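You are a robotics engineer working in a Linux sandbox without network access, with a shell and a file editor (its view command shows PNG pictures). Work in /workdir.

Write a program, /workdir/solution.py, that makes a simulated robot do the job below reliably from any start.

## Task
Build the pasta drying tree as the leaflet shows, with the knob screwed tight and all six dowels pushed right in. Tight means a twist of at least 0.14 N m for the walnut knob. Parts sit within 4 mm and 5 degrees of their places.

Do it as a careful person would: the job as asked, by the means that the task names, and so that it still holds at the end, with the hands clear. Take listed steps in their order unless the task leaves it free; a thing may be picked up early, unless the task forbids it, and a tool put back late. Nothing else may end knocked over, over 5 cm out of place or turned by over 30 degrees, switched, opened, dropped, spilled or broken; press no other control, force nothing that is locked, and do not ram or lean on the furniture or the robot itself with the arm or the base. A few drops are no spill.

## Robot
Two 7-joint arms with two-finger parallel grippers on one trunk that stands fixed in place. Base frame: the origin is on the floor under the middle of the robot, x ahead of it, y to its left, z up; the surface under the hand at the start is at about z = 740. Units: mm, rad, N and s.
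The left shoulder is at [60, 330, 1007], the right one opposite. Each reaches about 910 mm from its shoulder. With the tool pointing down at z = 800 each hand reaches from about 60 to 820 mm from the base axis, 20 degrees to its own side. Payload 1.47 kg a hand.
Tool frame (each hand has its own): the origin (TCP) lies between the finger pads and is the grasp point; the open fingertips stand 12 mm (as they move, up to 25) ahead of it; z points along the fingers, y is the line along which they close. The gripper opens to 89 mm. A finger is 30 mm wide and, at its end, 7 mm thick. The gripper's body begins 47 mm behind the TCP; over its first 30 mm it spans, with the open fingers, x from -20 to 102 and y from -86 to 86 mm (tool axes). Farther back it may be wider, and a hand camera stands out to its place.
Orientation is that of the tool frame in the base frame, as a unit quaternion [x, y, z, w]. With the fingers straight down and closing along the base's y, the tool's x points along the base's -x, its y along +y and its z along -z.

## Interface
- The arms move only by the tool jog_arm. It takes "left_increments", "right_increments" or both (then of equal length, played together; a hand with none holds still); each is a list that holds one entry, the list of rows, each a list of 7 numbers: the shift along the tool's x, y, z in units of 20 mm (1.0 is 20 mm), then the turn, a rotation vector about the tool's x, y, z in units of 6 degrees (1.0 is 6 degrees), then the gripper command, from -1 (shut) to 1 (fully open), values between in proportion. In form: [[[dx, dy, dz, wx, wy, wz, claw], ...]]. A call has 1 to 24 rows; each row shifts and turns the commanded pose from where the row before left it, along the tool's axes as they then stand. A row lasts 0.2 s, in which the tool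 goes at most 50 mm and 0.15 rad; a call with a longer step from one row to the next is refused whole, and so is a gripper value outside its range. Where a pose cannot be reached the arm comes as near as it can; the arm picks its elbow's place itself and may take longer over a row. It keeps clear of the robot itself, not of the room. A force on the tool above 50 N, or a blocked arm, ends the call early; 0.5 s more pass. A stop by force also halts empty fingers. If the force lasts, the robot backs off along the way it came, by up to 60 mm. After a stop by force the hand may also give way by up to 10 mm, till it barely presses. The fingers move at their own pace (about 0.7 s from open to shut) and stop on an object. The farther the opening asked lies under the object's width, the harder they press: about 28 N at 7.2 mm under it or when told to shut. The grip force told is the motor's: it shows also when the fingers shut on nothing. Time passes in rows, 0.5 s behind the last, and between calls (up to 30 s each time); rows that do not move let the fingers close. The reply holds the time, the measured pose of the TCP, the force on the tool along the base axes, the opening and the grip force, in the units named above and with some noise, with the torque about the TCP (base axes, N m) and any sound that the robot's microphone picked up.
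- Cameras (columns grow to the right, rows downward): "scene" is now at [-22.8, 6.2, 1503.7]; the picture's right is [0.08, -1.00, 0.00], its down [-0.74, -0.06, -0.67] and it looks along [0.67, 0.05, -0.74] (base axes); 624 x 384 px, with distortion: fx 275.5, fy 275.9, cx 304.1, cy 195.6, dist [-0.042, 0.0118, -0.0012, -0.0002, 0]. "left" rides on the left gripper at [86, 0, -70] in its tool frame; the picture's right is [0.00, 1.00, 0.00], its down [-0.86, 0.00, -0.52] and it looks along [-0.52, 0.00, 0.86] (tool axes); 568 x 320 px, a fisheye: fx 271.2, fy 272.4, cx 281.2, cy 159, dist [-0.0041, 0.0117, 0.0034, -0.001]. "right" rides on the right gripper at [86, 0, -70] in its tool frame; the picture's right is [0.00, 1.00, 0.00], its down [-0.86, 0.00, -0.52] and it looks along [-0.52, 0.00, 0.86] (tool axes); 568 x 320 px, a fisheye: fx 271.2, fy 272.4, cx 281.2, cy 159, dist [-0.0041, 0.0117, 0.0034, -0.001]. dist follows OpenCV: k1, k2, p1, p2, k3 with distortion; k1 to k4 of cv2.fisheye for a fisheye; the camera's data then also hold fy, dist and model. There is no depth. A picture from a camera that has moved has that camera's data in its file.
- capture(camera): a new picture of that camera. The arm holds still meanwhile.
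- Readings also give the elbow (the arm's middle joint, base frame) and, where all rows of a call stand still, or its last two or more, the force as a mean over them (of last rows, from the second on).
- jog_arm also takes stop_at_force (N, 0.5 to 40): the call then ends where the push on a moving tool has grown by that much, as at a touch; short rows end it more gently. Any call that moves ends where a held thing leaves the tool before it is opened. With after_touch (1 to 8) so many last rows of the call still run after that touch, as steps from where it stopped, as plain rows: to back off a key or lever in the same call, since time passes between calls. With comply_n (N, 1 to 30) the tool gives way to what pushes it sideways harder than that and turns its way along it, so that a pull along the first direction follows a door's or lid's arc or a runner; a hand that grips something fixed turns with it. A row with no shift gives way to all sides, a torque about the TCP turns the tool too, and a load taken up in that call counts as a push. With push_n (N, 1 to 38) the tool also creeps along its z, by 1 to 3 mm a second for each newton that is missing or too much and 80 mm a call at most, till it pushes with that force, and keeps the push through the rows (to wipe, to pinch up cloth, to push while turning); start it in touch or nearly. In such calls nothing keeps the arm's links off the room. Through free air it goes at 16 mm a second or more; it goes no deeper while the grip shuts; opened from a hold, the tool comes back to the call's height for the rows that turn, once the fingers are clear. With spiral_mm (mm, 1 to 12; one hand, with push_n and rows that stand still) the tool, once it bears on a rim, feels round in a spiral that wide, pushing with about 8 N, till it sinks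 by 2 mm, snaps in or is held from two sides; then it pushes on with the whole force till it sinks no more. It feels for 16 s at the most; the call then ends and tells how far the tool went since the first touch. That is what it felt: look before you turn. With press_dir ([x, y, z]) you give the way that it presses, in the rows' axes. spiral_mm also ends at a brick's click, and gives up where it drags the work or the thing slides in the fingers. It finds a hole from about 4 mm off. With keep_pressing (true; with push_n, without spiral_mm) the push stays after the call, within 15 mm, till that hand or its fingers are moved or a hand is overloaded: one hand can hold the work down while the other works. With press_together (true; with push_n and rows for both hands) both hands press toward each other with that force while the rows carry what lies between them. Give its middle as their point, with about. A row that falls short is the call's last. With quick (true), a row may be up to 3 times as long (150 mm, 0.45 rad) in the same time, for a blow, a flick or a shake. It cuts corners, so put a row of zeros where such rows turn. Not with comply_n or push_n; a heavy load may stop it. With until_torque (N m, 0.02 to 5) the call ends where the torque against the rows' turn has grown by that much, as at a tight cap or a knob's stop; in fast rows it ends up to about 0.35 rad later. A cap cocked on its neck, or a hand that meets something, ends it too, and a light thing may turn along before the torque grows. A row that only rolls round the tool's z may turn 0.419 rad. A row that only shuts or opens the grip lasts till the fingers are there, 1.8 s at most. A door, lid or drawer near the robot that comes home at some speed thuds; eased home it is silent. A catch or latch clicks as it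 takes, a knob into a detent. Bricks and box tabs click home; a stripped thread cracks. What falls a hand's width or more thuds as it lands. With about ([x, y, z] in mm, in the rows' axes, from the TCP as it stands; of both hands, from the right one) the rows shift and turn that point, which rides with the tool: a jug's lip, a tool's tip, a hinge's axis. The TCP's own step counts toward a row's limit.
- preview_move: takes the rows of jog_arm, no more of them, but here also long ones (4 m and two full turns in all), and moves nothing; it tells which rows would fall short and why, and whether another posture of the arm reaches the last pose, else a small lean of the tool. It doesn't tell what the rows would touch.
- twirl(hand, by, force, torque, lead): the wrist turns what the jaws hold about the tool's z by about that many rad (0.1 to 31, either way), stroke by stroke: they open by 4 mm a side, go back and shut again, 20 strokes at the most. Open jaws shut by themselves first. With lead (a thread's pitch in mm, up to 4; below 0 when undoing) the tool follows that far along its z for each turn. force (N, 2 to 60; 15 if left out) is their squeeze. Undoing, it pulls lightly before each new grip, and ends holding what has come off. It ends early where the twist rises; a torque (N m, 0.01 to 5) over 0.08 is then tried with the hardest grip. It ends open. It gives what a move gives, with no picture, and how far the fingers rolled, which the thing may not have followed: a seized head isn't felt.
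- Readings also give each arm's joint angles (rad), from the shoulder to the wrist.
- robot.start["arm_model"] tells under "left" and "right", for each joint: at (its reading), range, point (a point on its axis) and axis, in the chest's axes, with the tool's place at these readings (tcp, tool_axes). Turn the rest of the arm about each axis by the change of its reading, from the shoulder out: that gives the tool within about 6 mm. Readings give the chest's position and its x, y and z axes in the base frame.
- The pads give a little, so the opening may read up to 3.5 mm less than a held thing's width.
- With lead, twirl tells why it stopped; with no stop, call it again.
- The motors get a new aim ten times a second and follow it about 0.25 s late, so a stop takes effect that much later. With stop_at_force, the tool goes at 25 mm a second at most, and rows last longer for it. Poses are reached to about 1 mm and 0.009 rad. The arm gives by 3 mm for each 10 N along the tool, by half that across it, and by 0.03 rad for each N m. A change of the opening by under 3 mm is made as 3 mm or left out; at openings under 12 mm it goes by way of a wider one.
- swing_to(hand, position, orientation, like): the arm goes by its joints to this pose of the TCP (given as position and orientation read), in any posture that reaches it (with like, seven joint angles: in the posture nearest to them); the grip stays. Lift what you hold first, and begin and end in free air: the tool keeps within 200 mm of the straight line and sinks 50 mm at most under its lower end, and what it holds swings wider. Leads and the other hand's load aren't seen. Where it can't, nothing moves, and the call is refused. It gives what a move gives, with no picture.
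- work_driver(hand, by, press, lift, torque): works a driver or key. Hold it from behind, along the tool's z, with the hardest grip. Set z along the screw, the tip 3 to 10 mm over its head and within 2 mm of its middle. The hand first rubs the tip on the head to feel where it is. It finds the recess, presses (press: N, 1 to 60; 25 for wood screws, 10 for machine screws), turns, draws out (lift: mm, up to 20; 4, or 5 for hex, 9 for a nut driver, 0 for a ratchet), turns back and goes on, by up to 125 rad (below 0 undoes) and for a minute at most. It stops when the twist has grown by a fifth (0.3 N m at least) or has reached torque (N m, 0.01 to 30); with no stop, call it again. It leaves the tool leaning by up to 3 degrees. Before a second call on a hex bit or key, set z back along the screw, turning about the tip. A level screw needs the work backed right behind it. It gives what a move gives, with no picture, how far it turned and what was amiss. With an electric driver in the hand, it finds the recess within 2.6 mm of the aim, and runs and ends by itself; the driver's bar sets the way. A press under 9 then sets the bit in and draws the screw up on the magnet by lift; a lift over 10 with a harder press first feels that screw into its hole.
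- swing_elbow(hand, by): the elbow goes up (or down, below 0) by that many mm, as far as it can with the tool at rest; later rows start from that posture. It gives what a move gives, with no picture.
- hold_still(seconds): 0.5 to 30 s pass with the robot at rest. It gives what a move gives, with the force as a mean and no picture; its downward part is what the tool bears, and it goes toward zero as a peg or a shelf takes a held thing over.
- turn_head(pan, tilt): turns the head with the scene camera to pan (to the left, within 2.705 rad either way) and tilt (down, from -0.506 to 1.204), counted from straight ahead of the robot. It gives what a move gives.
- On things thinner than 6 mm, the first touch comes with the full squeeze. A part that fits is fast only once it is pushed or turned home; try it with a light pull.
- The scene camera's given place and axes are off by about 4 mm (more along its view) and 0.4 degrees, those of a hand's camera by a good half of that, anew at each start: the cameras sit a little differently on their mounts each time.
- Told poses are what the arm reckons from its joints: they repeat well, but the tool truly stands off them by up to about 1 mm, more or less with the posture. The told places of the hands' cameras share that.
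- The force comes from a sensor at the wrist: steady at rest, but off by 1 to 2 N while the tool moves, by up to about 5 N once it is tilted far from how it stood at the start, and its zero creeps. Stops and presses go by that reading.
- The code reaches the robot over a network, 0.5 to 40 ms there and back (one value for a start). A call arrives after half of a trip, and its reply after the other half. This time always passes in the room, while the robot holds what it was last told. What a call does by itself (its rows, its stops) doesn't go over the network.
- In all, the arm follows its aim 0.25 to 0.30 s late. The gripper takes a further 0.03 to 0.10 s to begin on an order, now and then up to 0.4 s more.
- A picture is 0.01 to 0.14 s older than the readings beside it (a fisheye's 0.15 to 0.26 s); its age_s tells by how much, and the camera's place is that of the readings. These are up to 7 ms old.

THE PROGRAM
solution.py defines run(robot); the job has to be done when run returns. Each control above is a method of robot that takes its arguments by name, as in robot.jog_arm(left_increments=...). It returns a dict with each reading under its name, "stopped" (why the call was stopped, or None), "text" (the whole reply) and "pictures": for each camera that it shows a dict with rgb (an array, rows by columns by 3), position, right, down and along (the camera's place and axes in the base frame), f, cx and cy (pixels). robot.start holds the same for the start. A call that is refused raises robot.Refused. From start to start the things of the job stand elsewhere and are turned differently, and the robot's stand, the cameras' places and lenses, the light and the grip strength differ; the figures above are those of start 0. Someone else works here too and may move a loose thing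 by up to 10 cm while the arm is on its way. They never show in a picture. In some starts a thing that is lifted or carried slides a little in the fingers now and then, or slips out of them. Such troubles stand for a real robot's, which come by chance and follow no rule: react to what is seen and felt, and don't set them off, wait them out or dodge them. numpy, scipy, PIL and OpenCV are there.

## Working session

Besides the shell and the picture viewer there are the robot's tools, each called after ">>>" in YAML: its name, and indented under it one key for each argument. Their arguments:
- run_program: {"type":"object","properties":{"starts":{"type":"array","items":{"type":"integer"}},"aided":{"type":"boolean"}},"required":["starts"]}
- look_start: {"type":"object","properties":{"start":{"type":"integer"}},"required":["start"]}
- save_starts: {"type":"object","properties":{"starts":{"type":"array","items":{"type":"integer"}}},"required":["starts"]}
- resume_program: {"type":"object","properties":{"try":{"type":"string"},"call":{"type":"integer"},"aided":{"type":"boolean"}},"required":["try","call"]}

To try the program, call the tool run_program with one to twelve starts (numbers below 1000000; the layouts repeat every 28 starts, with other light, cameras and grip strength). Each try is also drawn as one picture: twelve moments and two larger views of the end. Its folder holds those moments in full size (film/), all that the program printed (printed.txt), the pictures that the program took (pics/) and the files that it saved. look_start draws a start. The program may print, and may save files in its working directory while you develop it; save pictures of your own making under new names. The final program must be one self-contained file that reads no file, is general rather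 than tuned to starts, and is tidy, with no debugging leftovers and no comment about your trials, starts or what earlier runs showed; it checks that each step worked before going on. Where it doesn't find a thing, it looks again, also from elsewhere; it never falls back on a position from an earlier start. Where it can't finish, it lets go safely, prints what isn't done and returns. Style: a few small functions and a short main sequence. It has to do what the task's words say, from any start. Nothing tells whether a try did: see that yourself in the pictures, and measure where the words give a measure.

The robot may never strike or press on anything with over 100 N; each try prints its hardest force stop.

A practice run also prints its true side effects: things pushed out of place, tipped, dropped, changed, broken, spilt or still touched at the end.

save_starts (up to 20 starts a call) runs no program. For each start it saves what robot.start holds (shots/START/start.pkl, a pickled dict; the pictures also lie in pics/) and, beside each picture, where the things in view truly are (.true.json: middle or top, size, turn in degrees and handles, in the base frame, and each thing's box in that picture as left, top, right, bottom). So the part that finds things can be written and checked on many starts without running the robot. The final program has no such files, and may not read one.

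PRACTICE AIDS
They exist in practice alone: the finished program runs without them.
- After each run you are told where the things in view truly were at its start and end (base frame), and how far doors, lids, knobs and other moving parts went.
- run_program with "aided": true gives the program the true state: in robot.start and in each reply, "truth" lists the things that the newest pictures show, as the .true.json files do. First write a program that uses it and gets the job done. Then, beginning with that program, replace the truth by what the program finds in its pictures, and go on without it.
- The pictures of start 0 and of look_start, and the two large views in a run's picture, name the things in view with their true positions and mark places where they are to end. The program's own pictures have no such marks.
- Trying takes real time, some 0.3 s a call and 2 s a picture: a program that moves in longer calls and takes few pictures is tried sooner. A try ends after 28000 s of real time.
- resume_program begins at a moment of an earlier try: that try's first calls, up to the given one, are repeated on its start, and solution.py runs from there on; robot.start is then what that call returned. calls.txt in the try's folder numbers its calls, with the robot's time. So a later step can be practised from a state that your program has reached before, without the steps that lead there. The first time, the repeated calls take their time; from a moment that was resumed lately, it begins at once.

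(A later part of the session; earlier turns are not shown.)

View /workdir/dev/a.png

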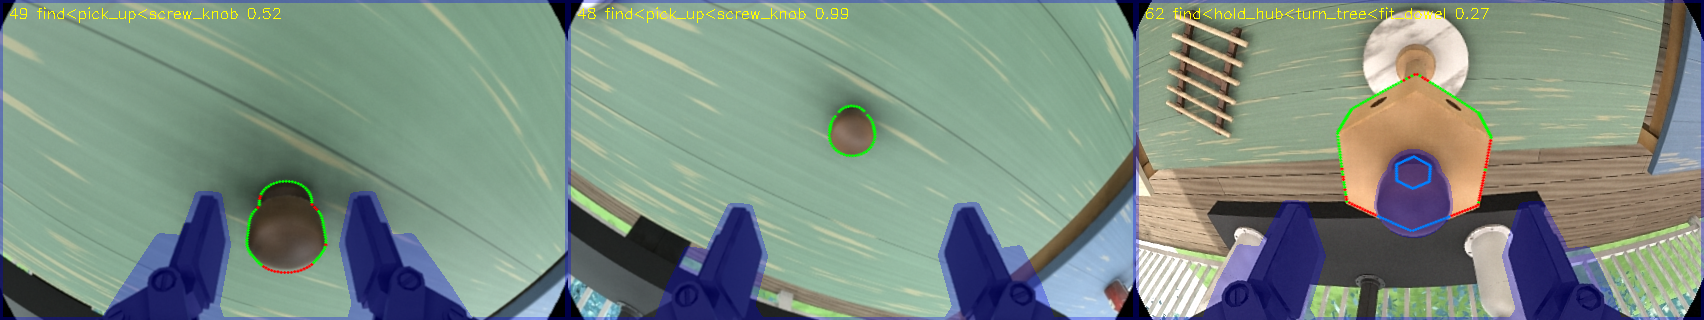

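```bash
cd /workdir; wc -l src/*.py dev/*.py; cat src/10_base.py src/20_vision.py
```

```text
  130 src/10_base.py
  252 src/20_vision.py
  241 src/30_motion.py
  134 src/40_bench.py
  123 src/50_handling.py
  287 src/60_steps.py
   11 dev/c1.py
   24 dev/c2.py
   19 dev/c3.py
   37 dev/c4.py
   27 dev/c5.py
   69 dev/debug.py
   13 dev/e1.py
   29 dev/e2.py
   38 dev/e3.py
   41 dev/e4.py
   24 dev/e5.py
    3 dev/ed.py
   13 dev/exp.py
   19 dev/exp1.py
   30 dev/kin0.py
   14 dev/lay.py
   29 dev/lay2.py
   69 dev/lib0.py
   21 dev/load.py
   24 dev/mock.py
   14 dev/sheet.py
   13 dev/show.py
   15 dev/t1.py
   12 dev/t10.py
   24 dev/t2.py
   31 dev/t3.py
   15 dev/t4.py
   12 dev/t5.py
   23 dev/t6.py
   16 dev/t7.py
    5 dev/t8.py
   13 dev/t9.py
    9 dev/tm.py
   55 dev/vis0.py
 1978 total
"""Builds the pasta drying tree: post into foot, hub, knob, then six dowels.

Poses are 4 x 4 matrices in the base frame; lengths are in mm, angles in degrees unless they are
joint angles. A part's own z is its axis, and its own x is the normal of one of its flats.
"""
import copy
from contextlib import suppress
from itertools import product

import cv2
import numpy as np
from scipy.spatial.transform import Rotation

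X, Y, Z = np.eye(3)
TABLE = 740.0
FOOT_RADIUS, SOCKET_TOP, SOCKET_DEPTH = 85.0, 64.0, 40.0
POST_SHOULDER, POST_TENON, POST_LENGTH = 270.0, 304.0, 316.0
HUB_FLAT, HUB_HEIGHT, KNOB_HEIGHT = 40.0, 36.0, 36.0
HOLE_HEIGHT, HOLE_SLOPE, HOLE_DEPTH = 20.0, 8.0, 26.0
DOWEL_LENGTH, DOWEL_RADIUS, REST_HEIGHT = 200.0, 5.0, 17.0
LENGTHS = {"foot": SOCKET_TOP, "post": POST_LENGTH, "hub": HUB_HEIGHT, "knob": KNOB_HEIGHT,
           "dowel": DOWEL_LENGTH, "rest": REST_HEIGHT}
OPEN, ARM_GIVE = 89.0, 0.42


class Trouble(Exception):
    """A step did not work out."""


# ---------------------------------------------------------------- geometry

def unit(v):
    return np.asarray(v, float) / np.linalg.norm(v)


def pose(at=(0, 0, 0), turn=(0, 0, 0)):
    """A pose from a place and a rotation vector in degrees."""
    T = np.eye(4)
    T[:3, :3], T[:3, 3] = Rotation.from_rotvec(turn, degrees=True).as_matrix(), at
    return T


def frame(at, z, x):
    """The pose at a place with this z axis and its x axis as near to x as may be."""
    z = unit(z)
    y = unit(np.cross(z, x))
    T = pose(at)
    T[:3, :3] = np.column_stack([np.cross(y, z), y, z])
    return T


def inv(T):
    return np.linalg.inv(T)


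def carry(T, points):
    return np.asarray(points, float) @ T[:3, :3].T + T[:3, 3]


def moved(T, by):
    """The pose shifted along the base axes."""
    return pose(by) @ T


def turn_of(T):
    return Rotation.from_matrix(T[:3, :3]).as_rotvec(degrees=True)


def heading(v):
    return np.degrees(np.arctan2(v[1], v[0]))


def level(angle):
    return np.array([np.cos(np.radians(angle)), np.sin(np.radians(angle)), 0])


def wrap(angle, period=360):
    return (angle + period / 2) % period - period / 2


def apart(a, b):
    """Distance over the table between two places."""
    return np.hypot(a[0] - b[0], a[1] - b[1])


def leaning(at, towards, tilt):
    """Tool pose with the fingers tilted from straight down to a heading, the camera on top."""
    return pose(at, towards * Z) @ pose(turn=180 * X) @ pose(turn=tilt * Y)


# ---------------------------------------------------------------- shapes of the parts

def ring(sides, radius, z=0.0):
    """Corners of a regular polygon whose flats lie at this radius."""
    a = (np.arange(sides) + 0.5) * 2 * np.pi / sides
    return np.column_stack([np.cos(a), np.sin(a), 0 * a]) * radius / np.cos(np.pi / sides) + z * Z


def solid(sides, *profile):
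    return np.vstack([ring(sides, radius, z) for radius, z in profile])


def hole_mouth(face):
    """Pose of a dowel hole in the hub's frame; its z points out along the dowel."""
    return pose(turn=60 * face * Z) @ pose((HUB_FLAT, 0, HOLE_HEIGHT), (90 - HOLE_SLOPE) * Y)


# Each part: convex solids, the colour channel that sets it off, and rims of dark holes.
SHAPES = {
    "foot": ([solid(240, (83, 0), (84.7, 3), (84.7, 20), (84, 22.6), (82.5, 24.8), (79.5, 26))], "blue", [ring(6, 13.1, SOCKET_TOP)]),
    "post": ([solid(6, (11, 0), (13, 2), (13, POST_SHOULDER)),
              solid(6, (9, POST_SHOULDER), (9, POST_TENON - 2), (7, POST_TENON))], "warm", []),
    "hub": ([solid(6, (39, 0), (HUB_FLAT, 1), (HUB_FLAT, 35), (39, HUB_HEIGHT))], "warm",
            [ring(6, 9.1, HUB_HEIGHT)]
            + [carry(hole_mouth(k) @ pose(turn=HOLE_SLOPE * Y), ring(16, 5.0)) for k in range(6)]),
    "knob": ([solid(32, (13, 0), (12.5, 10)), solid(32, (16.6, 17), (16.6, 28), (13, 33), (7, 34.5))], "warm", []),
    "dowel": ([solid(24, (3.5, 0), (5, 1.5), (5, DOWEL_LENGTH - 1.5), (3.5, DOWEL_LENGTH))],
              "blue", []),
}


def kind_of(name):
    return name.split()[0]


def fingertip(width):
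    """How far the fingertips stand ahead of the TCP at an opening."""
    return np.interp(width, (0, 15, 30, 45, 60, 75, OPEN), (23.3, 23.5, 23, 21.5, 19, 15.3, 10.3))


# ---------------------------------------------------------------- seeing

HAND_CAMERA = frame((86, 0, -70), (-0.517, 0, 0.856), Y)
CHANNELS = {"light": (0.33, 0.34, 0.33), "blue": (0, 0.2, 0.8), "warm": (2.2, -2, -0.2)}


class View:
    """A picture together with the pose of the camera that took it."""

    def __init__(self, picture, camera=None):
        self.lens = picture
        self.rgb = cv2.GaussianBlur(picture["rgb"].astype(np.float32), (0, 0), 0.6)
        self.camera = camera if camera is not None else frame(
            picture["position"], picture["along"], picture["right"])
        self.clear = np.zeros(self.rgb.shape[:2], np.uint8)
        self.clear[3:-3, 3:-3] = 1

    def project(self, points):
        x, y, z = np.moveaxis(carry(inv(self.camera), points), -1, 0)
        k = self.lens["dist"]
        if self.lens["model"] == "fisheye":
            r = np.hypot(x, y) + 1e-9
            a = np.minimum(np.arctan2(r, z), 1.6)
            scale = a * np.polyval([k[3], k[2], k[1], k[0], 1], a * a) / r
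            u, v = x * scale, y * scale
        else:
            x, y = x / np.maximum(z, 1), y / np.maximum(z, 1)
            r2 = np.minimum(x * x + y * y, 3)
            scale = np.polyval([k[4], k[1], k[0], 1], r2)
            u = x * scale + 2 * k[2] * x * y + k[3] * (r2 + 2 * x * x)
            v = y * scale + 2 * k[3] * x * y + k[2] * (r2 + 2 * y * y)
        return np.stack([u * self.lens["f"] + self.lens["cx"],
                         v * self.lens["fy"] + self.lens["cy"]], -1)

    def hide(self, corners):
        """Marks the pixels behind a convex body as hidden."""
        halfway = (corners[:, None] + corners).reshape(-1, 3) / 2
        hull = cv2.convexHull(self.project(halfway).round().astype(np.int32))
        cv2.fillConvexPoly(self.clear, hull, 0)
        cv2.polylines(self.clear, [hull], True, 0, 5)

    def edges(self, points, along, bright, channel, reach):
        """Looks across model edges for a step in colour, up to reach pixels off.

        Gives where each was found, its normal, and which are in view and which were found."""
        at = self.project(points)
        t = self.project(points + 0.1 * along) - at
        t /= np.linalg.norm(t, axis=1, keepdims=True) + 1e-12
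        n = t[:, ::-1] * (1, -1)
        n *= np.sign(((self.project(points + 0.1 * bright) - at) * n).sum(1, keepdims=True))
        s = np.arange(-reach - 1, reach + 1.01, 0.25)
        line = at[:, None] + s[:, None] * n[:, None]
        colours = sum(sample(self.rgb, line + k * t[:, None]) for k in (-1, 0, 1)) / 3
        steps, s = colours[:, 6:] - colours[:, :-6], s[3:-3]
        if channel == "any":
            rise = np.linalg.norm(steps, axis=2)
        else:
            rise = steps @ np.array(CHANNELS[channel])
        i = np.clip((rise * (1 - 0.5 * (s / reach) ** 2)).argmax(1), 2, len(s) - 3)
        a, b, c = (rise[np.arange(len(i)), i + k] for k in (-2, 0, 2))
        off = s[i] + 0.25 * np.clip((a - c) / np.minimum(a - 2 * b + c, -1e-6), -2, 2)
        found = at + off[:, None] * n
        in_view = sample(self.clear, at[None], cv2.INTER_NEAREST)[0] > 0
        in_view &= sample(self.clear, found[None], cv2.INTER_NEAREST)[0] > 0
        return found, n, in_view, in_view & (b > 6) & (np.abs(off) < reach - 0.3)


def sample(image, pixels, how=cv2.INTER_CUBIC):
    pixels = np.clip(pixels, -100, 2000).astype(np.float32)
    return cv2.remap(image, pixels[..., 0], pixels[..., 1], how)


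def along_edges(corners, inside, spacing):
    """Points spread round a closed outline, with its direction and the way to its inside."""
    sides = np.roll(corners, -1, 0) - corners
    lengths = np.linalg.norm(sides, axis=1)
    ends = np.cumsum(lengths)
    s = np.arange(spacing / 2, ends[-1], spacing)
    i = np.searchsorted(ends, s)
    points = corners[i] + sides[i] * (1 - (ends[i] - s) / lengths[i])[:, None]
    return points, sides[i] / lengths[i, None], (inside - points) / 10


def outline(name, eye, channel=None):
    """The edges of a part as seen from an eye given in the part's frame."""
    solids, usual, rims = SHAPES[name]
    centre = np.vstack(solids).mean(0)
    spacing = np.clip(np.linalg.norm(centre - eye) / 90, 1.5, 4)
    axis = np.clip(eye[2], solids[0][:, 2].min(), solids[-1][:, 2].max()) * Z
    sight = inv(frame(eye, axis - eye, (0.31, 0.42, 0.85)))

    def flat(points):
        p = carry(sight, points)
        return (1000 * p[:, :2] / np.maximum(p[:, 2:], 1e-3)).astype(np.float32)

    hulls = [cv2.convexHull(flat(s), returnPoints=False)[:, 0] for s in solids]
    for corners, hull in zip(solids, hulls):
        edge = along_edges(corners[hull], corners.mean(0), spacing)
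        free = np.ones(len(edge[0]), bool)
        for other, cover in zip(solids, hulls):
            if other is not corners:
                cover = flat(other[cover])
                free &= [cv2.pointPolygonTest(cover, (float(u), float(v)), True) < -2
                         for u, v in flat(edge[0])]
        if free.any():
            yield [part[free] for part in edge], channel or usual
    for rim in rims:
        facing = unit(np.cross(rim[1] - rim[0], rim[2] - rim[1])) @ unit(eye - rim[0])
        if facing > 0.3:
            points, along, inward = along_edges(rim, rim.mean(0), spacing * 0.6)
            yield (points, along, -inward), "light"


def fit(edges_from, T, views, about, leeway, reaches):
    """Moves a model from the pose T until its edges lie on those in the views.

    leeway is how far it may shift and turn along the axes of the pose about; reaches are the search
    widths in pixels, round by round. Gives the pose and the share of its visible edges that were
    met, counted along its worst axis."""
    x, leeway, rest = np.zeros(6), np.array(leeway, float), inv(about) @ T
    model = lambda x: about @ pose(x[:3], x[3:]) @ rest
    for reach in reaches:
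        now, seen, good = model(x), [], []
        for view in views:
            for (points, along, bright), channel in edges_from(carry(inv(now), view.camera[:3, 3])):
                found, normal, visible, sharp = view.edges(
                    carry(now, points), along @ now[:3, :3].T, bright @ now[:3, :3].T, channel, reach)
                seen.append((view, points[visible], found[visible], normal[visible]))
                good.extend(sharp[visible])
        if sum(good) < 12:
            return T, 0.0

        def misses(now):
            return np.concatenate([((view.project(carry(now, points)) - found) * normal).sum(1)
                                   for view, points, found, normal in seen])

        miss = misses(now)
        slope = np.column_stack([(misses(model(x + d)) - miss) / 0.01 for d in 0.01 * np.eye(6)])
        step = np.zeros(6)
        for spread in max(reach, 3) * np.array([1, 0.5, 0.3, 0.2, 0.2, 0.2]):
            weight = np.array(good) / (1 + ((miss + slope @ step) / spread) ** 2) ** 2 / (1 + spread ** 2)
            step = -np.linalg.solve(slope.T * weight @ slope + np.diag(leeway ** -2),
                                    slope.T * weight @ miss + x / leeway ** 2)
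        x = x + step
    miss = misses(model(x))
    nudges = [pose(0.1 * X), pose(0.1 * Y), pose(0.1 * Z), pose(turn=0.2 * Z)]
    pulls = np.column_stack([misses(model(x) @ nudge) - miss for nudge in nudges]) ** 2 + 1e-7
    return model(x), (np.array(good) / (1 + miss ** 4) @ pulls / pulls.sum(0)).min()


def fit_part(name, T, views, about, leeway, channel=None):
    return fit(lambda eye: outline(kind_of(name), eye, channel), T, views, about, leeway, (12, 8, 5, 3, 3, 2, 2, 2))


def finger_edges(width):
    """The outline of the open finger pads as the hand's own camera sees it."""
    tip, y = fingertip(width), width / 2
    lines = [((15.5, y + 2.7, tip), (15.5, y + 5.2, tip), Z, 6),
             ((15.5, y + 7, tip - 1.5), (15.5, y + 7, tip - 13), Y, 8),
             ((12, y - 1.04, tip - 0.5), (-12, y - 0.76, tip - 0.5), -Y, 12),
             ((-15, y, tip - 4), (-15, y, tip - 30), -Y, 12)]
    rows = [np.array([p, unit(np.subtract(b, a)), out]) * (1, side, 1)
            for side in (1, -1) for a, b, out, n in lines for p in np.linspace(a, b, n)]
    return [(np.swapaxes(rows, 0, 1), "light")]


def band(a, low, high):
    return (a >= low) & (a <= high)


def bar(u, v, length, low, high):
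    return (np.abs(u) < length / 2) & band(np.abs(v), low, high)


# For each thing: the height of its map, its size, its possible headings and its patches of colour.
PATTERNS = {
    "foot": (26, 110, [0], lambda u, v: {"pale": band(np.hypot(u, v), 58, 78), "beech": np.hypot(u, v) < 28,
                                         "not pale": band(np.hypot(u, v), 92, 104)}),
    "hub": (22, 76, [0], lambda u, v: {"beech": band(np.hypot(u, v), 16, 36),
                                       "paint": band(np.hypot(u, v), 58, 72)}),
    "knob": (20, 40, [0], lambda u, v: {"walnut": np.hypot(u, v) < 13, "paint": band(np.hypot(u, v), 27, 38)}),
    "post": (15, 170, range(0, 180, 3), lambda u, v: {
        "beech": bar(u, v, 300, 0, 9), "paint": bar(u, v, 340, 22, 34)}),
    "dowel": (10, 120, range(0, 180, 2), lambda u, v: {
        "pale": bar(u, v, 200, 0, 3), "not pale": bar(u, v, 240, 0, 14) & ~bar(u, v, 210, 0, 9)}),
    "rest": (17, 170, range(0, 180, 2), lambda u, v: {
        "pale": bar(u, v, 200, 0, 110) & (np.abs(v % 40 - 20) < 3),
        "not pale": bar(u, v, 240, 0, 125) & ((np.abs(v % 40 - 20) > 12) | (np.abs(u) > 105))}),
    "leaflet": (0, 230, range(-30, 31, 2), lambda u, v: {
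        "pale": bar(v, u - 20, 410, 0, 20), "paint": bar(v, u + 15, 410, 0, 15)}),
}


class Plan:
    """A view redrawn as a map of one level over the table, sorted into kinds of surface."""

    CELL = 2.5
    GRID = np.stack(np.meshgrid(np.arange(250, 1100, CELL), np.arange(-760, 760, CELL), [TABLE],
                                indexing="ij"), -1)[:, :, 0]

    def __init__(self, view, height):
        pixels = view.project(self.GRID + height * Z)
        rgb = np.log(np.maximum(sample(view.rgb, pixels, cv2.INTER_LINEAR), 4))
        self.seen = (sample(view.clear, pixels, cv2.INTER_NEAREST) > 0) & (rgb.max(2) > np.log(12))
        tint = rgb[..., ::2] - rgb[..., 1:2]
        middle = tint[self.seen & band(self.GRID[..., 0], 450, 850) & (np.abs(self.GRID[..., 1]) < 600)]
        if len(middle) < 500:
            raise Trouble("the table is not in view")
        green = np.median(middle[middle[:, 0] <= np.percentile(middle[:, 0], 30)], 0)
        red, blue = np.moveaxis(tint - green, 2, 0)
        bare = (self.seen & (np.abs(red) < 0.1) & (np.abs(blue) < 0.12)).astype(np.float32)
        nearby = lambda a: cv2.blur(a, (71, 71))
        usual = np.median(rgb[bare > 0, 1])
        light = rgb[..., 1] - (nearby(bare * rgb[..., 1]) + 0.01 * usual) / (nearby(bare) + 0.01)
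        pale = (light + blue > 0.15) & (red > 0.06)
        self.kinds = {
            "paint": (bare > 0) | ((red < 0.28) & (blue < -0.03) & (np.abs(light - 0.1) < 0.25)),
            "beech": (red - blue > 0.55) & (red > 0.25) & (light > -0.45),
            "walnut": (red > 0.3) & (light < -0.25),
            "pale": pale, "not pale": ~pale}

    def table_top(self):
        """The outline of the table."""
        paint = cv2.morphologyEx((self.kinds["paint"] & self.seen).astype(np.uint8), cv2.MORPH_OPEN, np.ones((5, 5)))
        _, labels, sizes, _ = cv2.connectedComponentsWithStats(paint)
        return cv2.convexHull(self.GRID[labels == 1 + sizes[1:, -1].argmax(), :2].astype(np.float32))

    def share(self, kind, patch):
        """For each cell, the share of a patch round it that shows this kind of surface."""
        shown = np.where(self.seen, self.kinds[kind], 0.4).astype(np.float32)
        return cv2.filter2D(shown, -1, (patch / patch.sum()).astype(np.float32), borderType=cv2.BORDER_CONSTANT)


def sightings(kind, view, count=1):
    """The best matches of a thing's pattern in a view, as score, place and heading."""
    height, size, headings, patches = PATTERNS[kind]
    plan = Plan(view, height)
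    half = size // plan.CELL
    x, y = np.mgrid[-half:half + 1, -half:half + 1] * plan.CELL
    best, turned = np.zeros((2, *plan.seen.shape))
    for angle in headings:
        c, s, _ = level(angle)
        score = np.prod([plan.share(*patch) for patch in patches(c * x + s * y, c * y - s * x).items()], 0)
        turned[score > best] = angle
        best = np.maximum(best, score)
    found = []
    for _ in range(count):
        cell = np.unravel_index(best.argmax(), best.shape)
        found.append((best[cell], plan.GRID[cell], turned[cell]))
        u, v, _ = np.moveaxis(carry(inv(pose(plan.GRID[cell], turned[cell] * Z)), plan.GRID), -1, 0)
        best[bar(u, v, 2 * size, 0, size if len(headings) == 1 else 15)] = 0
    return found
```

```bash
cd /workdir; cat src/30_motion.py src/40_bench.py
```

```text
# ---------------------------------------------------------------- moving

STILL = [np.zeros(6)]


def beads(a, b, radius):
    """Balls (x, y, z, radius) strung from a to b."""
    count = int(np.linalg.norm(np.subtract(b, a)) / max(radius, 12)) + 2
    return np.column_stack([np.linspace(a, b, count), np.full(count, radius)])


def placed(T, balls):
    """Balls carried by a pose, or by each of a stack of poses."""
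    centres = balls[:, :3] @ np.swapaxes(T[..., :3, :3], -1, -2) + T[..., None, :3, 3]
    return np.concatenate([centres, np.broadcast_to(balls[:, 3:], centres[..., :1].shape)], -1)


BULK = {
    "foot": np.vstack([(0, 0, 42, 36), *[(*p, 20) for p in ring(16, 66, 8)], *[(*p, 22) for p in ring(8, 38, 4)]]),
    "post": beads(10 * Z, 305 * Z, 16),
    "hub": np.array([(*p, 23) for p in ring(6, 23, 18)]),
    "knob": np.array([(0, 0, 19, 19)]),
    "dowel": beads(0 * Z, DOWEL_LENGTH * Z, 6),
    "rest": np.vstack([beads((-100, v, REST_HEIGHT), (100, v, REST_HEIGHT), 6) for v in range(-100, 101, 40)]),
}


def hand_bulk(width):
    """The gripper and its camera as balls in the tool frame."""
    y, tip = width / 2, fingertip(width)
    finger = np.array([(9, y + 4, tip - 6, 6), (-9, y + 4, tip - 6, 6), (9, y + 4, tip - 18, 7),
                       (-9, y + 4, tip - 18, 7), (0, y + 8, tip - 36, 16), (0, y + 17, tip - 56, 21),
                       (0, 42, -80, 28)])
    return np.vstack([finger, finger * (1, -1, 1, 1), beads((0, 0, -90), (0, 0, -200), 44),
                      (86, 0, -76, 27), (62, 0, -112, 24), (-55, 0, -110, 24)])


class Arm:
    """The kinematics of one arm. Postures come in stacks, one row of joint angles each."""

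    REST = np.array([0, 0, 0, 1.8, 0, 0.6, 0])
    STIFF = np.array([0.3, 0.3, 1, 0.3, 0.3, 0.1, 0.1])

    def __init__(self, start, side):
        model = start["arm_model"][side]
        chest = np.array(start["chest position"])
        self.zero, (self.low, self.high) = np.array(model["at"]), np.transpose(model["range"])
        self.home = frame(chest + model["tcp"], model["tool_axes"][2], model["tool_axes"][0])
        self.lines, self.twists = np.zeros((7, 4, 2)), np.zeros((7, 4, 4))
        for i, (point, axis) in enumerate(zip(chest + model["point"], map(unit, model["axis"]))):
            self.lines[i] = np.column_stack([(*point, 1), (*axis, 0)])
            self.twists[i, :3] = np.column_stack([np.cross(np.eye(3), axis), np.cross(point, axis)])
        self.shoulder = self.lines[0, :3, 0]

    def chain(self, q):
        """Tool poses, with a point on each joint's axis and that axis."""
        T, lines = np.eye(4), []
        for angle, twist, line in zip((q - self.zero).T[..., None, None], self.twists, self.lines):
            T = T @ (np.eye(4) + np.sin(angle) * twist + (1 - np.cos(angle)) * (twist @ twist))
            lines.append(T @ line)
        lines = np.stack(lines, 1)
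        return T @ self.home, lines[..., :3, 0], lines[..., :3, 1]

    def solve(self, goals, q, relax=25):
        """Postures for tool poses, from first guesses; also tells which reach them."""
        for k in range(relax + 8):
            T, points, axes = self.chain(q)
            turn = Rotation.from_matrix(goals[..., :3, :3] @ np.swapaxes(T[:, :3, :3], 1, 2))
            miss = np.hstack([(goals[..., :3, 3] - T[:, :3, 3]) / 300, turn.as_rotvec()])[..., None]
            Jt = np.concatenate([np.cross(axes, T[:, None, :3, 3] - points) / 300, axes], 2)
            J = np.swapaxes(Jt, 1, 2)
            ease = ((self.REST - q) * self.STIFF * (0.3 if k < relax else 0))[..., None]
            damping = np.eye(6) * (1e-2 if k < relax else 3e-4)
            step = (Jt @ np.linalg.solve(J @ Jt + damping, miss - J @ ease) + ease)[..., 0]
            step /= np.maximum(1, np.abs(step).max(1, keepdims=True) / 0.4)
            q = np.clip(q + step, self.low + 0.15, self.high - 0.15)
        return q, np.linalg.norm(miss, axis=(1, 2)) < 0.002

    def guesses(self, goal):
        q = np.tile(self.REST, (6, 1))
        q[:, 0] = np.radians(heading(goal[:3, 3] - self.shoulder)) * self.lines[0, 2, 1]
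        q[:, 4], q[:, 5] = (-1.2, 0, 1.2) * 2, np.repeat((0.8, -0.6), 3)
        q[:, 6] = -q[:, 4]
        return q

    def strain(self, q):
        """Grows as a posture nears a joint's stop, a stretched elbow or a straight wrist."""
        to_stop = np.minimum(q - self.low, self.high - q)
        return (4 * np.maximum(0, 0.6 - to_stop).sum(1) + 3 * np.maximum(0, 1.1 - q[:, 3])
                + 2 * np.maximum(0, 0.3 - np.abs(q[:, 5])) + 0.1 * np.abs(q[:, 2::2]).sum(1))

    def bulk(self, q, carried):
        """The arm and what it carries as balls."""
        T, points, _ = self.chain(q)
        links = [points[:, a] + t * (points[:, b] - points[:, a]) for a, b, t in
                 [(1, 3, 0.6), (1, 3, 1), (3, 5, 0.25), (3, 5, 0.5), (3, 5, 0.75), (3, 5, 1), (5, 6, 1)]]
        radii = np.broadcast_to(np.array([75, 75, 65, 60, 60, 58, 52])[:, None], (len(q), 7, 1))
        return np.concatenate([np.concatenate([np.stack(links, 1), radii], 2), placed(T, carried)], 1)


class Hand(Arm):
    """One arm of the robot with its gripper and camera."""

    def __init__(self, bench, side):
        super().__init__(bench.robot.start, side)
        self.bench, self.side, self.claw = bench, side, 1.0
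        self.mount, self.trust = HAND_CAMERA, 0.0
        self.load, self.grasp = None, None

    def read(self, name):
        return np.array(self.bench.reply[f"{self.side}_{name}"])

    @property
    def tool(self):
        T = pose(self.read("position"))
        T[:3, :3] = Rotation.from_quat(self.read("orientation")).as_matrix()
        return T

    @property
    def width(self):
        return float(self.read("gripper_width"))

    def carried(self, width=None):
        balls = hand_bulk(self.width if width is None else width)
        return np.vstack([balls, placed(self.grasp, BULK[kind_of(self.load)])]) if self.load else balls

    def increments(self, rows):
        """Rows of shifts (mm) and turns (degrees) in the tool's axes as jog_arm takes them."""
        rows = [[*map(float, np.divide(row, (20, 20, 20, 6, 6, 6))), self.claw] for row in rows]
        return {f"{self.side}_increments": [rows]}

    def jog(self, rows, **options):
        return not any(self.bench.call("jog_arm", **self.increments(rows[i:i + 24]), **options)["stopped"]
                       for i in range(0, len(rows), 24))

    def rows_to(self, goal, count):
        """Rows that take the tool straight to a pose."""
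        way = inv(self.tool) @ goal
        shift, turn = way[:3, 3] / count, turn_of(way) / count
        return [[*carry(pose(turn=-turn * i), shift), *turn] for i in range(count)]

    def go(self, goal, step=20.0, exact=False, **options):
        """Moves the tool straight to a pose; False if it was stopped on the way."""
        for tolerance in (0.2, 1.0)[:1 + exact]:
            way = inv(self.tool) @ goal
            size = max(np.linalg.norm(way[:3, 3]), 3 * np.linalg.norm(turn_of(way)))
            if size > tolerance and not self.jog(self.rows_to(goal, int(size / step) + 1) + STILL * 2, **options):
                return False
        return True

    def grip(self, width):
        self.claw = float(np.clip(2 * width / OPEN - 1, -1, 1))
        self.jog(STILL * 4)
        return self.width

    def open(self):
        if self.width < OPEN - 2:
            self.grip(OPEN)

    def choose(self, plans, width=None, spare=(), costs=0):
        """Of several plans, each a row of tool poses, takes the easiest that is free all along.

        The things in spare may be touched after the first pose. Gives the plan's number and its
        first posture, or None."""
        plans = np.array(plans)
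        if not len(plans):
            return None
        q = np.vstack([np.vstack([self.guesses(plan[0]), self.read("joint angles")]) for plan in plans])
        cost = np.repeat(costs + np.zeros(len(plans)), 7)
        for i, goals in enumerate(np.repeat(plans, 7, 0).swapaxes(0, 1)):
            q, reached = self.solve(goals, q, relax=0 if i else 35)
            first = q if i == 0 else first
            gap = self.bench.gap(self, self.bulk(q, self.carried(width)), spare if i else ())
            cost += (self.strain(q) + np.maximum(0, 1 - gap / 25)) / plans.shape[1]
            cost[~reached | (gap < (0 if i else 6))] = np.inf
        cost += 0.08 * np.abs(first - self.read("joint angles")).sum(1)
        return (cost.argmin() // 7, first[cost.argmin()]) if np.isfinite(cost.min()) else None

    def route(self, goal):
        """Postures to pass through on a free way to a goal posture."""
        start, carried = self.read("joint angles"), self.carried()
        gap = lambda q: self.bench.gap(self, self.bulk(q, carried))
        ends = gap(np.array([start, goal]))

        def free(a, b):
            q = np.linspace(a, b, int(np.abs(b - a).max() / 0.03) + 2)
            need = np.min([end - 2 + 60 * np.abs(q - at).max(1) for end, at in zip(ends, (start, goal))], 0)
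            return bool((gap(q) > np.minimum(need, 25)).all())

        if free(start, goal):
            return [goal]
        random = np.random.default_rng(0)
        stops = start + random.random((500, 1)) * (goal - start)
        stops += random.normal(size=stops.shape) * random.uniform(0.1, 0.7, (500, 1))
        stops = np.clip(stops, self.low + 0.15, self.high - 0.15)
        stops = sorted(stops[gap(stops) > 35], key=lambda q: np.abs(q - start).sum() + np.abs(q - goal).sum())
        outward, inward = [], []
        for q in stops:
            leaves, arrives = free(start, q), free(q, goal)
            if leaves and arrives:
                return [q, goal]
            pairs = [(q, b) for b in inward[:8]] if leaves else [(a, q) for a in outward[:8]] if arrives else []
            for a, b in pairs:
                if free(a, b):
                    return [a, b, goal]
            outward += [q] * leaves
            inward += [q] * arrives
        raise Trouble(f"the {self.side} hand has no free way")

    def travel(self, plans, **options):
        """Takes the arm to the start of the best plan and gives that plan's number."""
        choice = self.choose(plans, **options)
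        if choice is None:
            raise Trouble(f"the {self.side} hand cannot get there")
        for stop in self.route(choice[1]):
            start = self.read("joint angles")
            for q in np.linspace(start, stop, int(np.abs(stop - start).max() / 0.7) + 2)[1:]:
                T = self.chain(q[None])[0][0]
                reply = self.bench.call(
                    "swing_to", hand=self.side, position=T[:3, 3].tolist(), like=q.tolist(),
                    orientation=Rotation.from_matrix(T[:3, :3]).as_quat().tolist())
                if reply["stopped"]:
                    raise Trouble(f"the {self.side} arm was stopped: {reply['stopped']}")
        self.bench.call("hold_still", seconds=0.6)
        return choice[0]

    def park(self):
        side = np.sign(self.shoulder[1])
        self.travel([[leaning((330, side * 620, 1080), side * 45, 30)]])

    def look(self):
        """Takes a picture. Open fingers in it show how the camera sits on its mount."""
        picture = self.bench.robot.capture(camera=self.side)["pictures"][self.side]
        if self.width > OPEN - 1 and self.trust < 0.97:
            T, share = fit(lambda eye: finger_edges(self.width), np.eye(4), [View(picture, HAND_CAMERA)],
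                           np.eye(4), (2, 2, 3, 0.2, 0.2, 0.2), (14, 8, 4, 2, 2))
            if share > self.trust:
                self.mount, self.trust = inv(T) @ HAND_CAMERA, share
        return self.bench.masked(View(picture, self.tool @ self.mount))


# ---------------------------------------------------------------- the things on the table

class Bench:
    """The robot's hands, and where the things on its table are believed to be."""

    def __init__(self, robot):
        self.robot, self.reply = robot, robot.start
        self.left, self.right = Hand(self, "left"), Hand(self, "right")
        self.parts, self.built, self.top = {}, ["foot"], None
        self.leaflet = pose((760, 0, TABLE))

    def call(self, control, **arguments):
        self.reply = getattr(self.robot, control)(**arguments)
        return self.reply

    def go_both(self, left, right):
        """Moves both tools a short way at once."""
        self.call("jog_arm", **self.left.increments(self.left.rows_to(left, 1) + STILL),
                  **self.right.increments(self.right.rows_to(right, 1) + STILL))

    def inside(self, place):
        """How far a place lies within the table's edge."""
        return cv2.pointPolygonTest(self.top, (float(place[0]), float(place[1])), True)

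    def gap(self, hand, balls, spare=()):
        """For each set of balls, the least distance to the room, the parts and the other arm."""
        other = self.left if hand is self.right else self.right
        things = np.vstack([other.bulk(other.read("joint angles")[None], other.carried())[0]]
                           + [placed(T, BULK[kind_of(name)]) for name, T in self.parts.items()
                              if name not in (*spare, hand.load, other.load)])
        centres, radii = balls[..., :3], balls[..., 3]
        squares = (centres ** 2).sum(-1)[..., None] - 2 * centres @ things[:, :3].T + (things[:, :3] ** 2).sum(1)
        u, v, w = np.moveaxis(carry(inv(self.leaflet), centres), -1, 0)
        gaps = [(np.sqrt(np.abs(squares)) - things[:, 3]).min(-1), w + 6,
                np.max([0.34 * w - 0.94 * u, np.abs(v) - 220, w - 275], 0),
                np.maximum(800 - np.abs(centres[..., 1]), w - 200)]
        return (np.min(gaps, 0) - radii).min(-1)

    def masked(self, view):
        """The view with the fingers of both hands marked as hidden."""
        for hand in (self.left, self.right):
            y, tip = hand.width / 2, fingertip(hand.width)
            pad = product((-16, 16), (y - 1, y + 8), (tip, tip - 40))
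            link = [*product((-16, 16), (y + 3, y + 17), (tip - 26, tip - 42)),
                    *product((-20, 20), (12, 55), (-75, -60))]
            for corners, side in product((list(pad), link), (1, -1)):
                view.hide(carry(hand.tool, np.multiply(corners, (1, side, 1))))
        return view

    def cleared(self, view, name):
        """A copy of the view in which held parts, and those built on top of this one, are hidden."""
        view = copy.deepcopy(view)
        above = self.built[self.built.index(name) + 1:] if name in self.built else []
        held = [(hand.load, hand.tool @ hand.grasp) for hand in (self.left, self.right) if hand.load]
        for other, T in held + [(other, self.parts[other]) for other in above]:
            for corners in SHAPES[kind_of(other)][0]:
                view.hide(carry(T, corners))
        return view

    def survey(self):
        """Parks both arms and finds the table, the tree and the loose parts with the head's camera."""
        names = ["foot", "rest"] + [name for name in ("post", "hub", "knob") if name not in self.built]
        if "dowel" in self.parts:
            names = ["foot", "dowel"]
        names = [name for name in names if name not in (self.left.load, self.right.load)]
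        for hand in (self.left, self.right):
            hand.park()
        for pan, tilt in ((0, 0.85), (0.25, 0.75), (-0.25, 0.95)):
            self.call("turn_head", pan=pan, tilt=tilt)
            view = self.cleared(View(self.robot.capture(camera="scene")["pictures"]["scene"]), "foot")
            if self.top is None:
                self.top = Plan(view, 0).table_top()
                _, place, angle = sightings("leaflet", view)[0]
                self.leaflet = pose(place, angle * Z)
            for name in list(names):
                score, place, angle = sightings(name, view)[0]
                if score < (0.3 if name == "foot" and "post" in self.built else 0.52):
                    continue
                names.remove(name)
                if name != "foot" or "post" not in self.built:
                    self.parts[name] = resting(name, place, angle)[0]
                elif apart(place, self.parts[name][:3, 3]) > 30:
                    self.move(name, moved(self.parts[name], place - self.parts[name][:3, 3]))
            if not names:
                return
        raise Trouble("not found: " + ", ".join(names))

    def find(self, name, view):
        """Measures a part that rests on the table or in the tree; False if the view does not show it."""
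        def fitted(T):
            rise = 2 if name == "dowel" else 0.3
            return fit_part(name, T, [view], pose(middle(name, T)), (15, 15, rise, 0.05, 0.05, 15))

        def merit(result):
            return result[1] - min(0.35, apart(middle(name, result[0]), middle(name, believed)) / 100)

        believed, view = self.parts[name], self.cleared(view, name)
        T, share = fitted(believed)
        if share < 0.9:
            if name in self.built[1:]:
                guesses = [believed @ pose(8 * level(90 * k), turn * Z) for k in range(4) for turn in (-15, 15)]
            else:
                guesses = [T for _, place, angle in sightings(kind_of(name), view, 2)
                           for T in resting(kind_of(name), place, angle)
                           if apart(place, middle(name, believed)) < 160]
            T, share = max([(T, share), *map(fitted, guesses)], key=merit)
        if share > 0.55:
            self.move(name, T)
        return share > 0.55

    def build(self, name, T):
        self.parts[name] = T
        self.built.append(name)

    def move(self, name, T):
        """Notes a part's new pose; a part of the tree takes the others along."""
        change = T @ inv(self.parts[name])
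        for other in self.built if name in self.built else [name]:
            self.parts[other] = change @ self.parts[other]


def middle(name, T):
    return carry(T, LENGTHS[kind_of(name)] / 2 * Z)


def resting(kind, place, angle):
    """The poses in which a part may rest at a place where its pattern was seen."""
    lying = {"post": [(13, -1), (13, 1)], "dowel": [(REST_HEIGHT, -1), (DOWEL_RADIUS, -1)]}
    if kind in lying:
        return [frame(place + height * Z, way * level(angle), Z) @ pose(-LENGTHS[kind] / 2 * Z)
                for height, way in lying[kind]]
    return [pose(place, (angle + turn) * Z) for turn in (0, 20, 40)]
```

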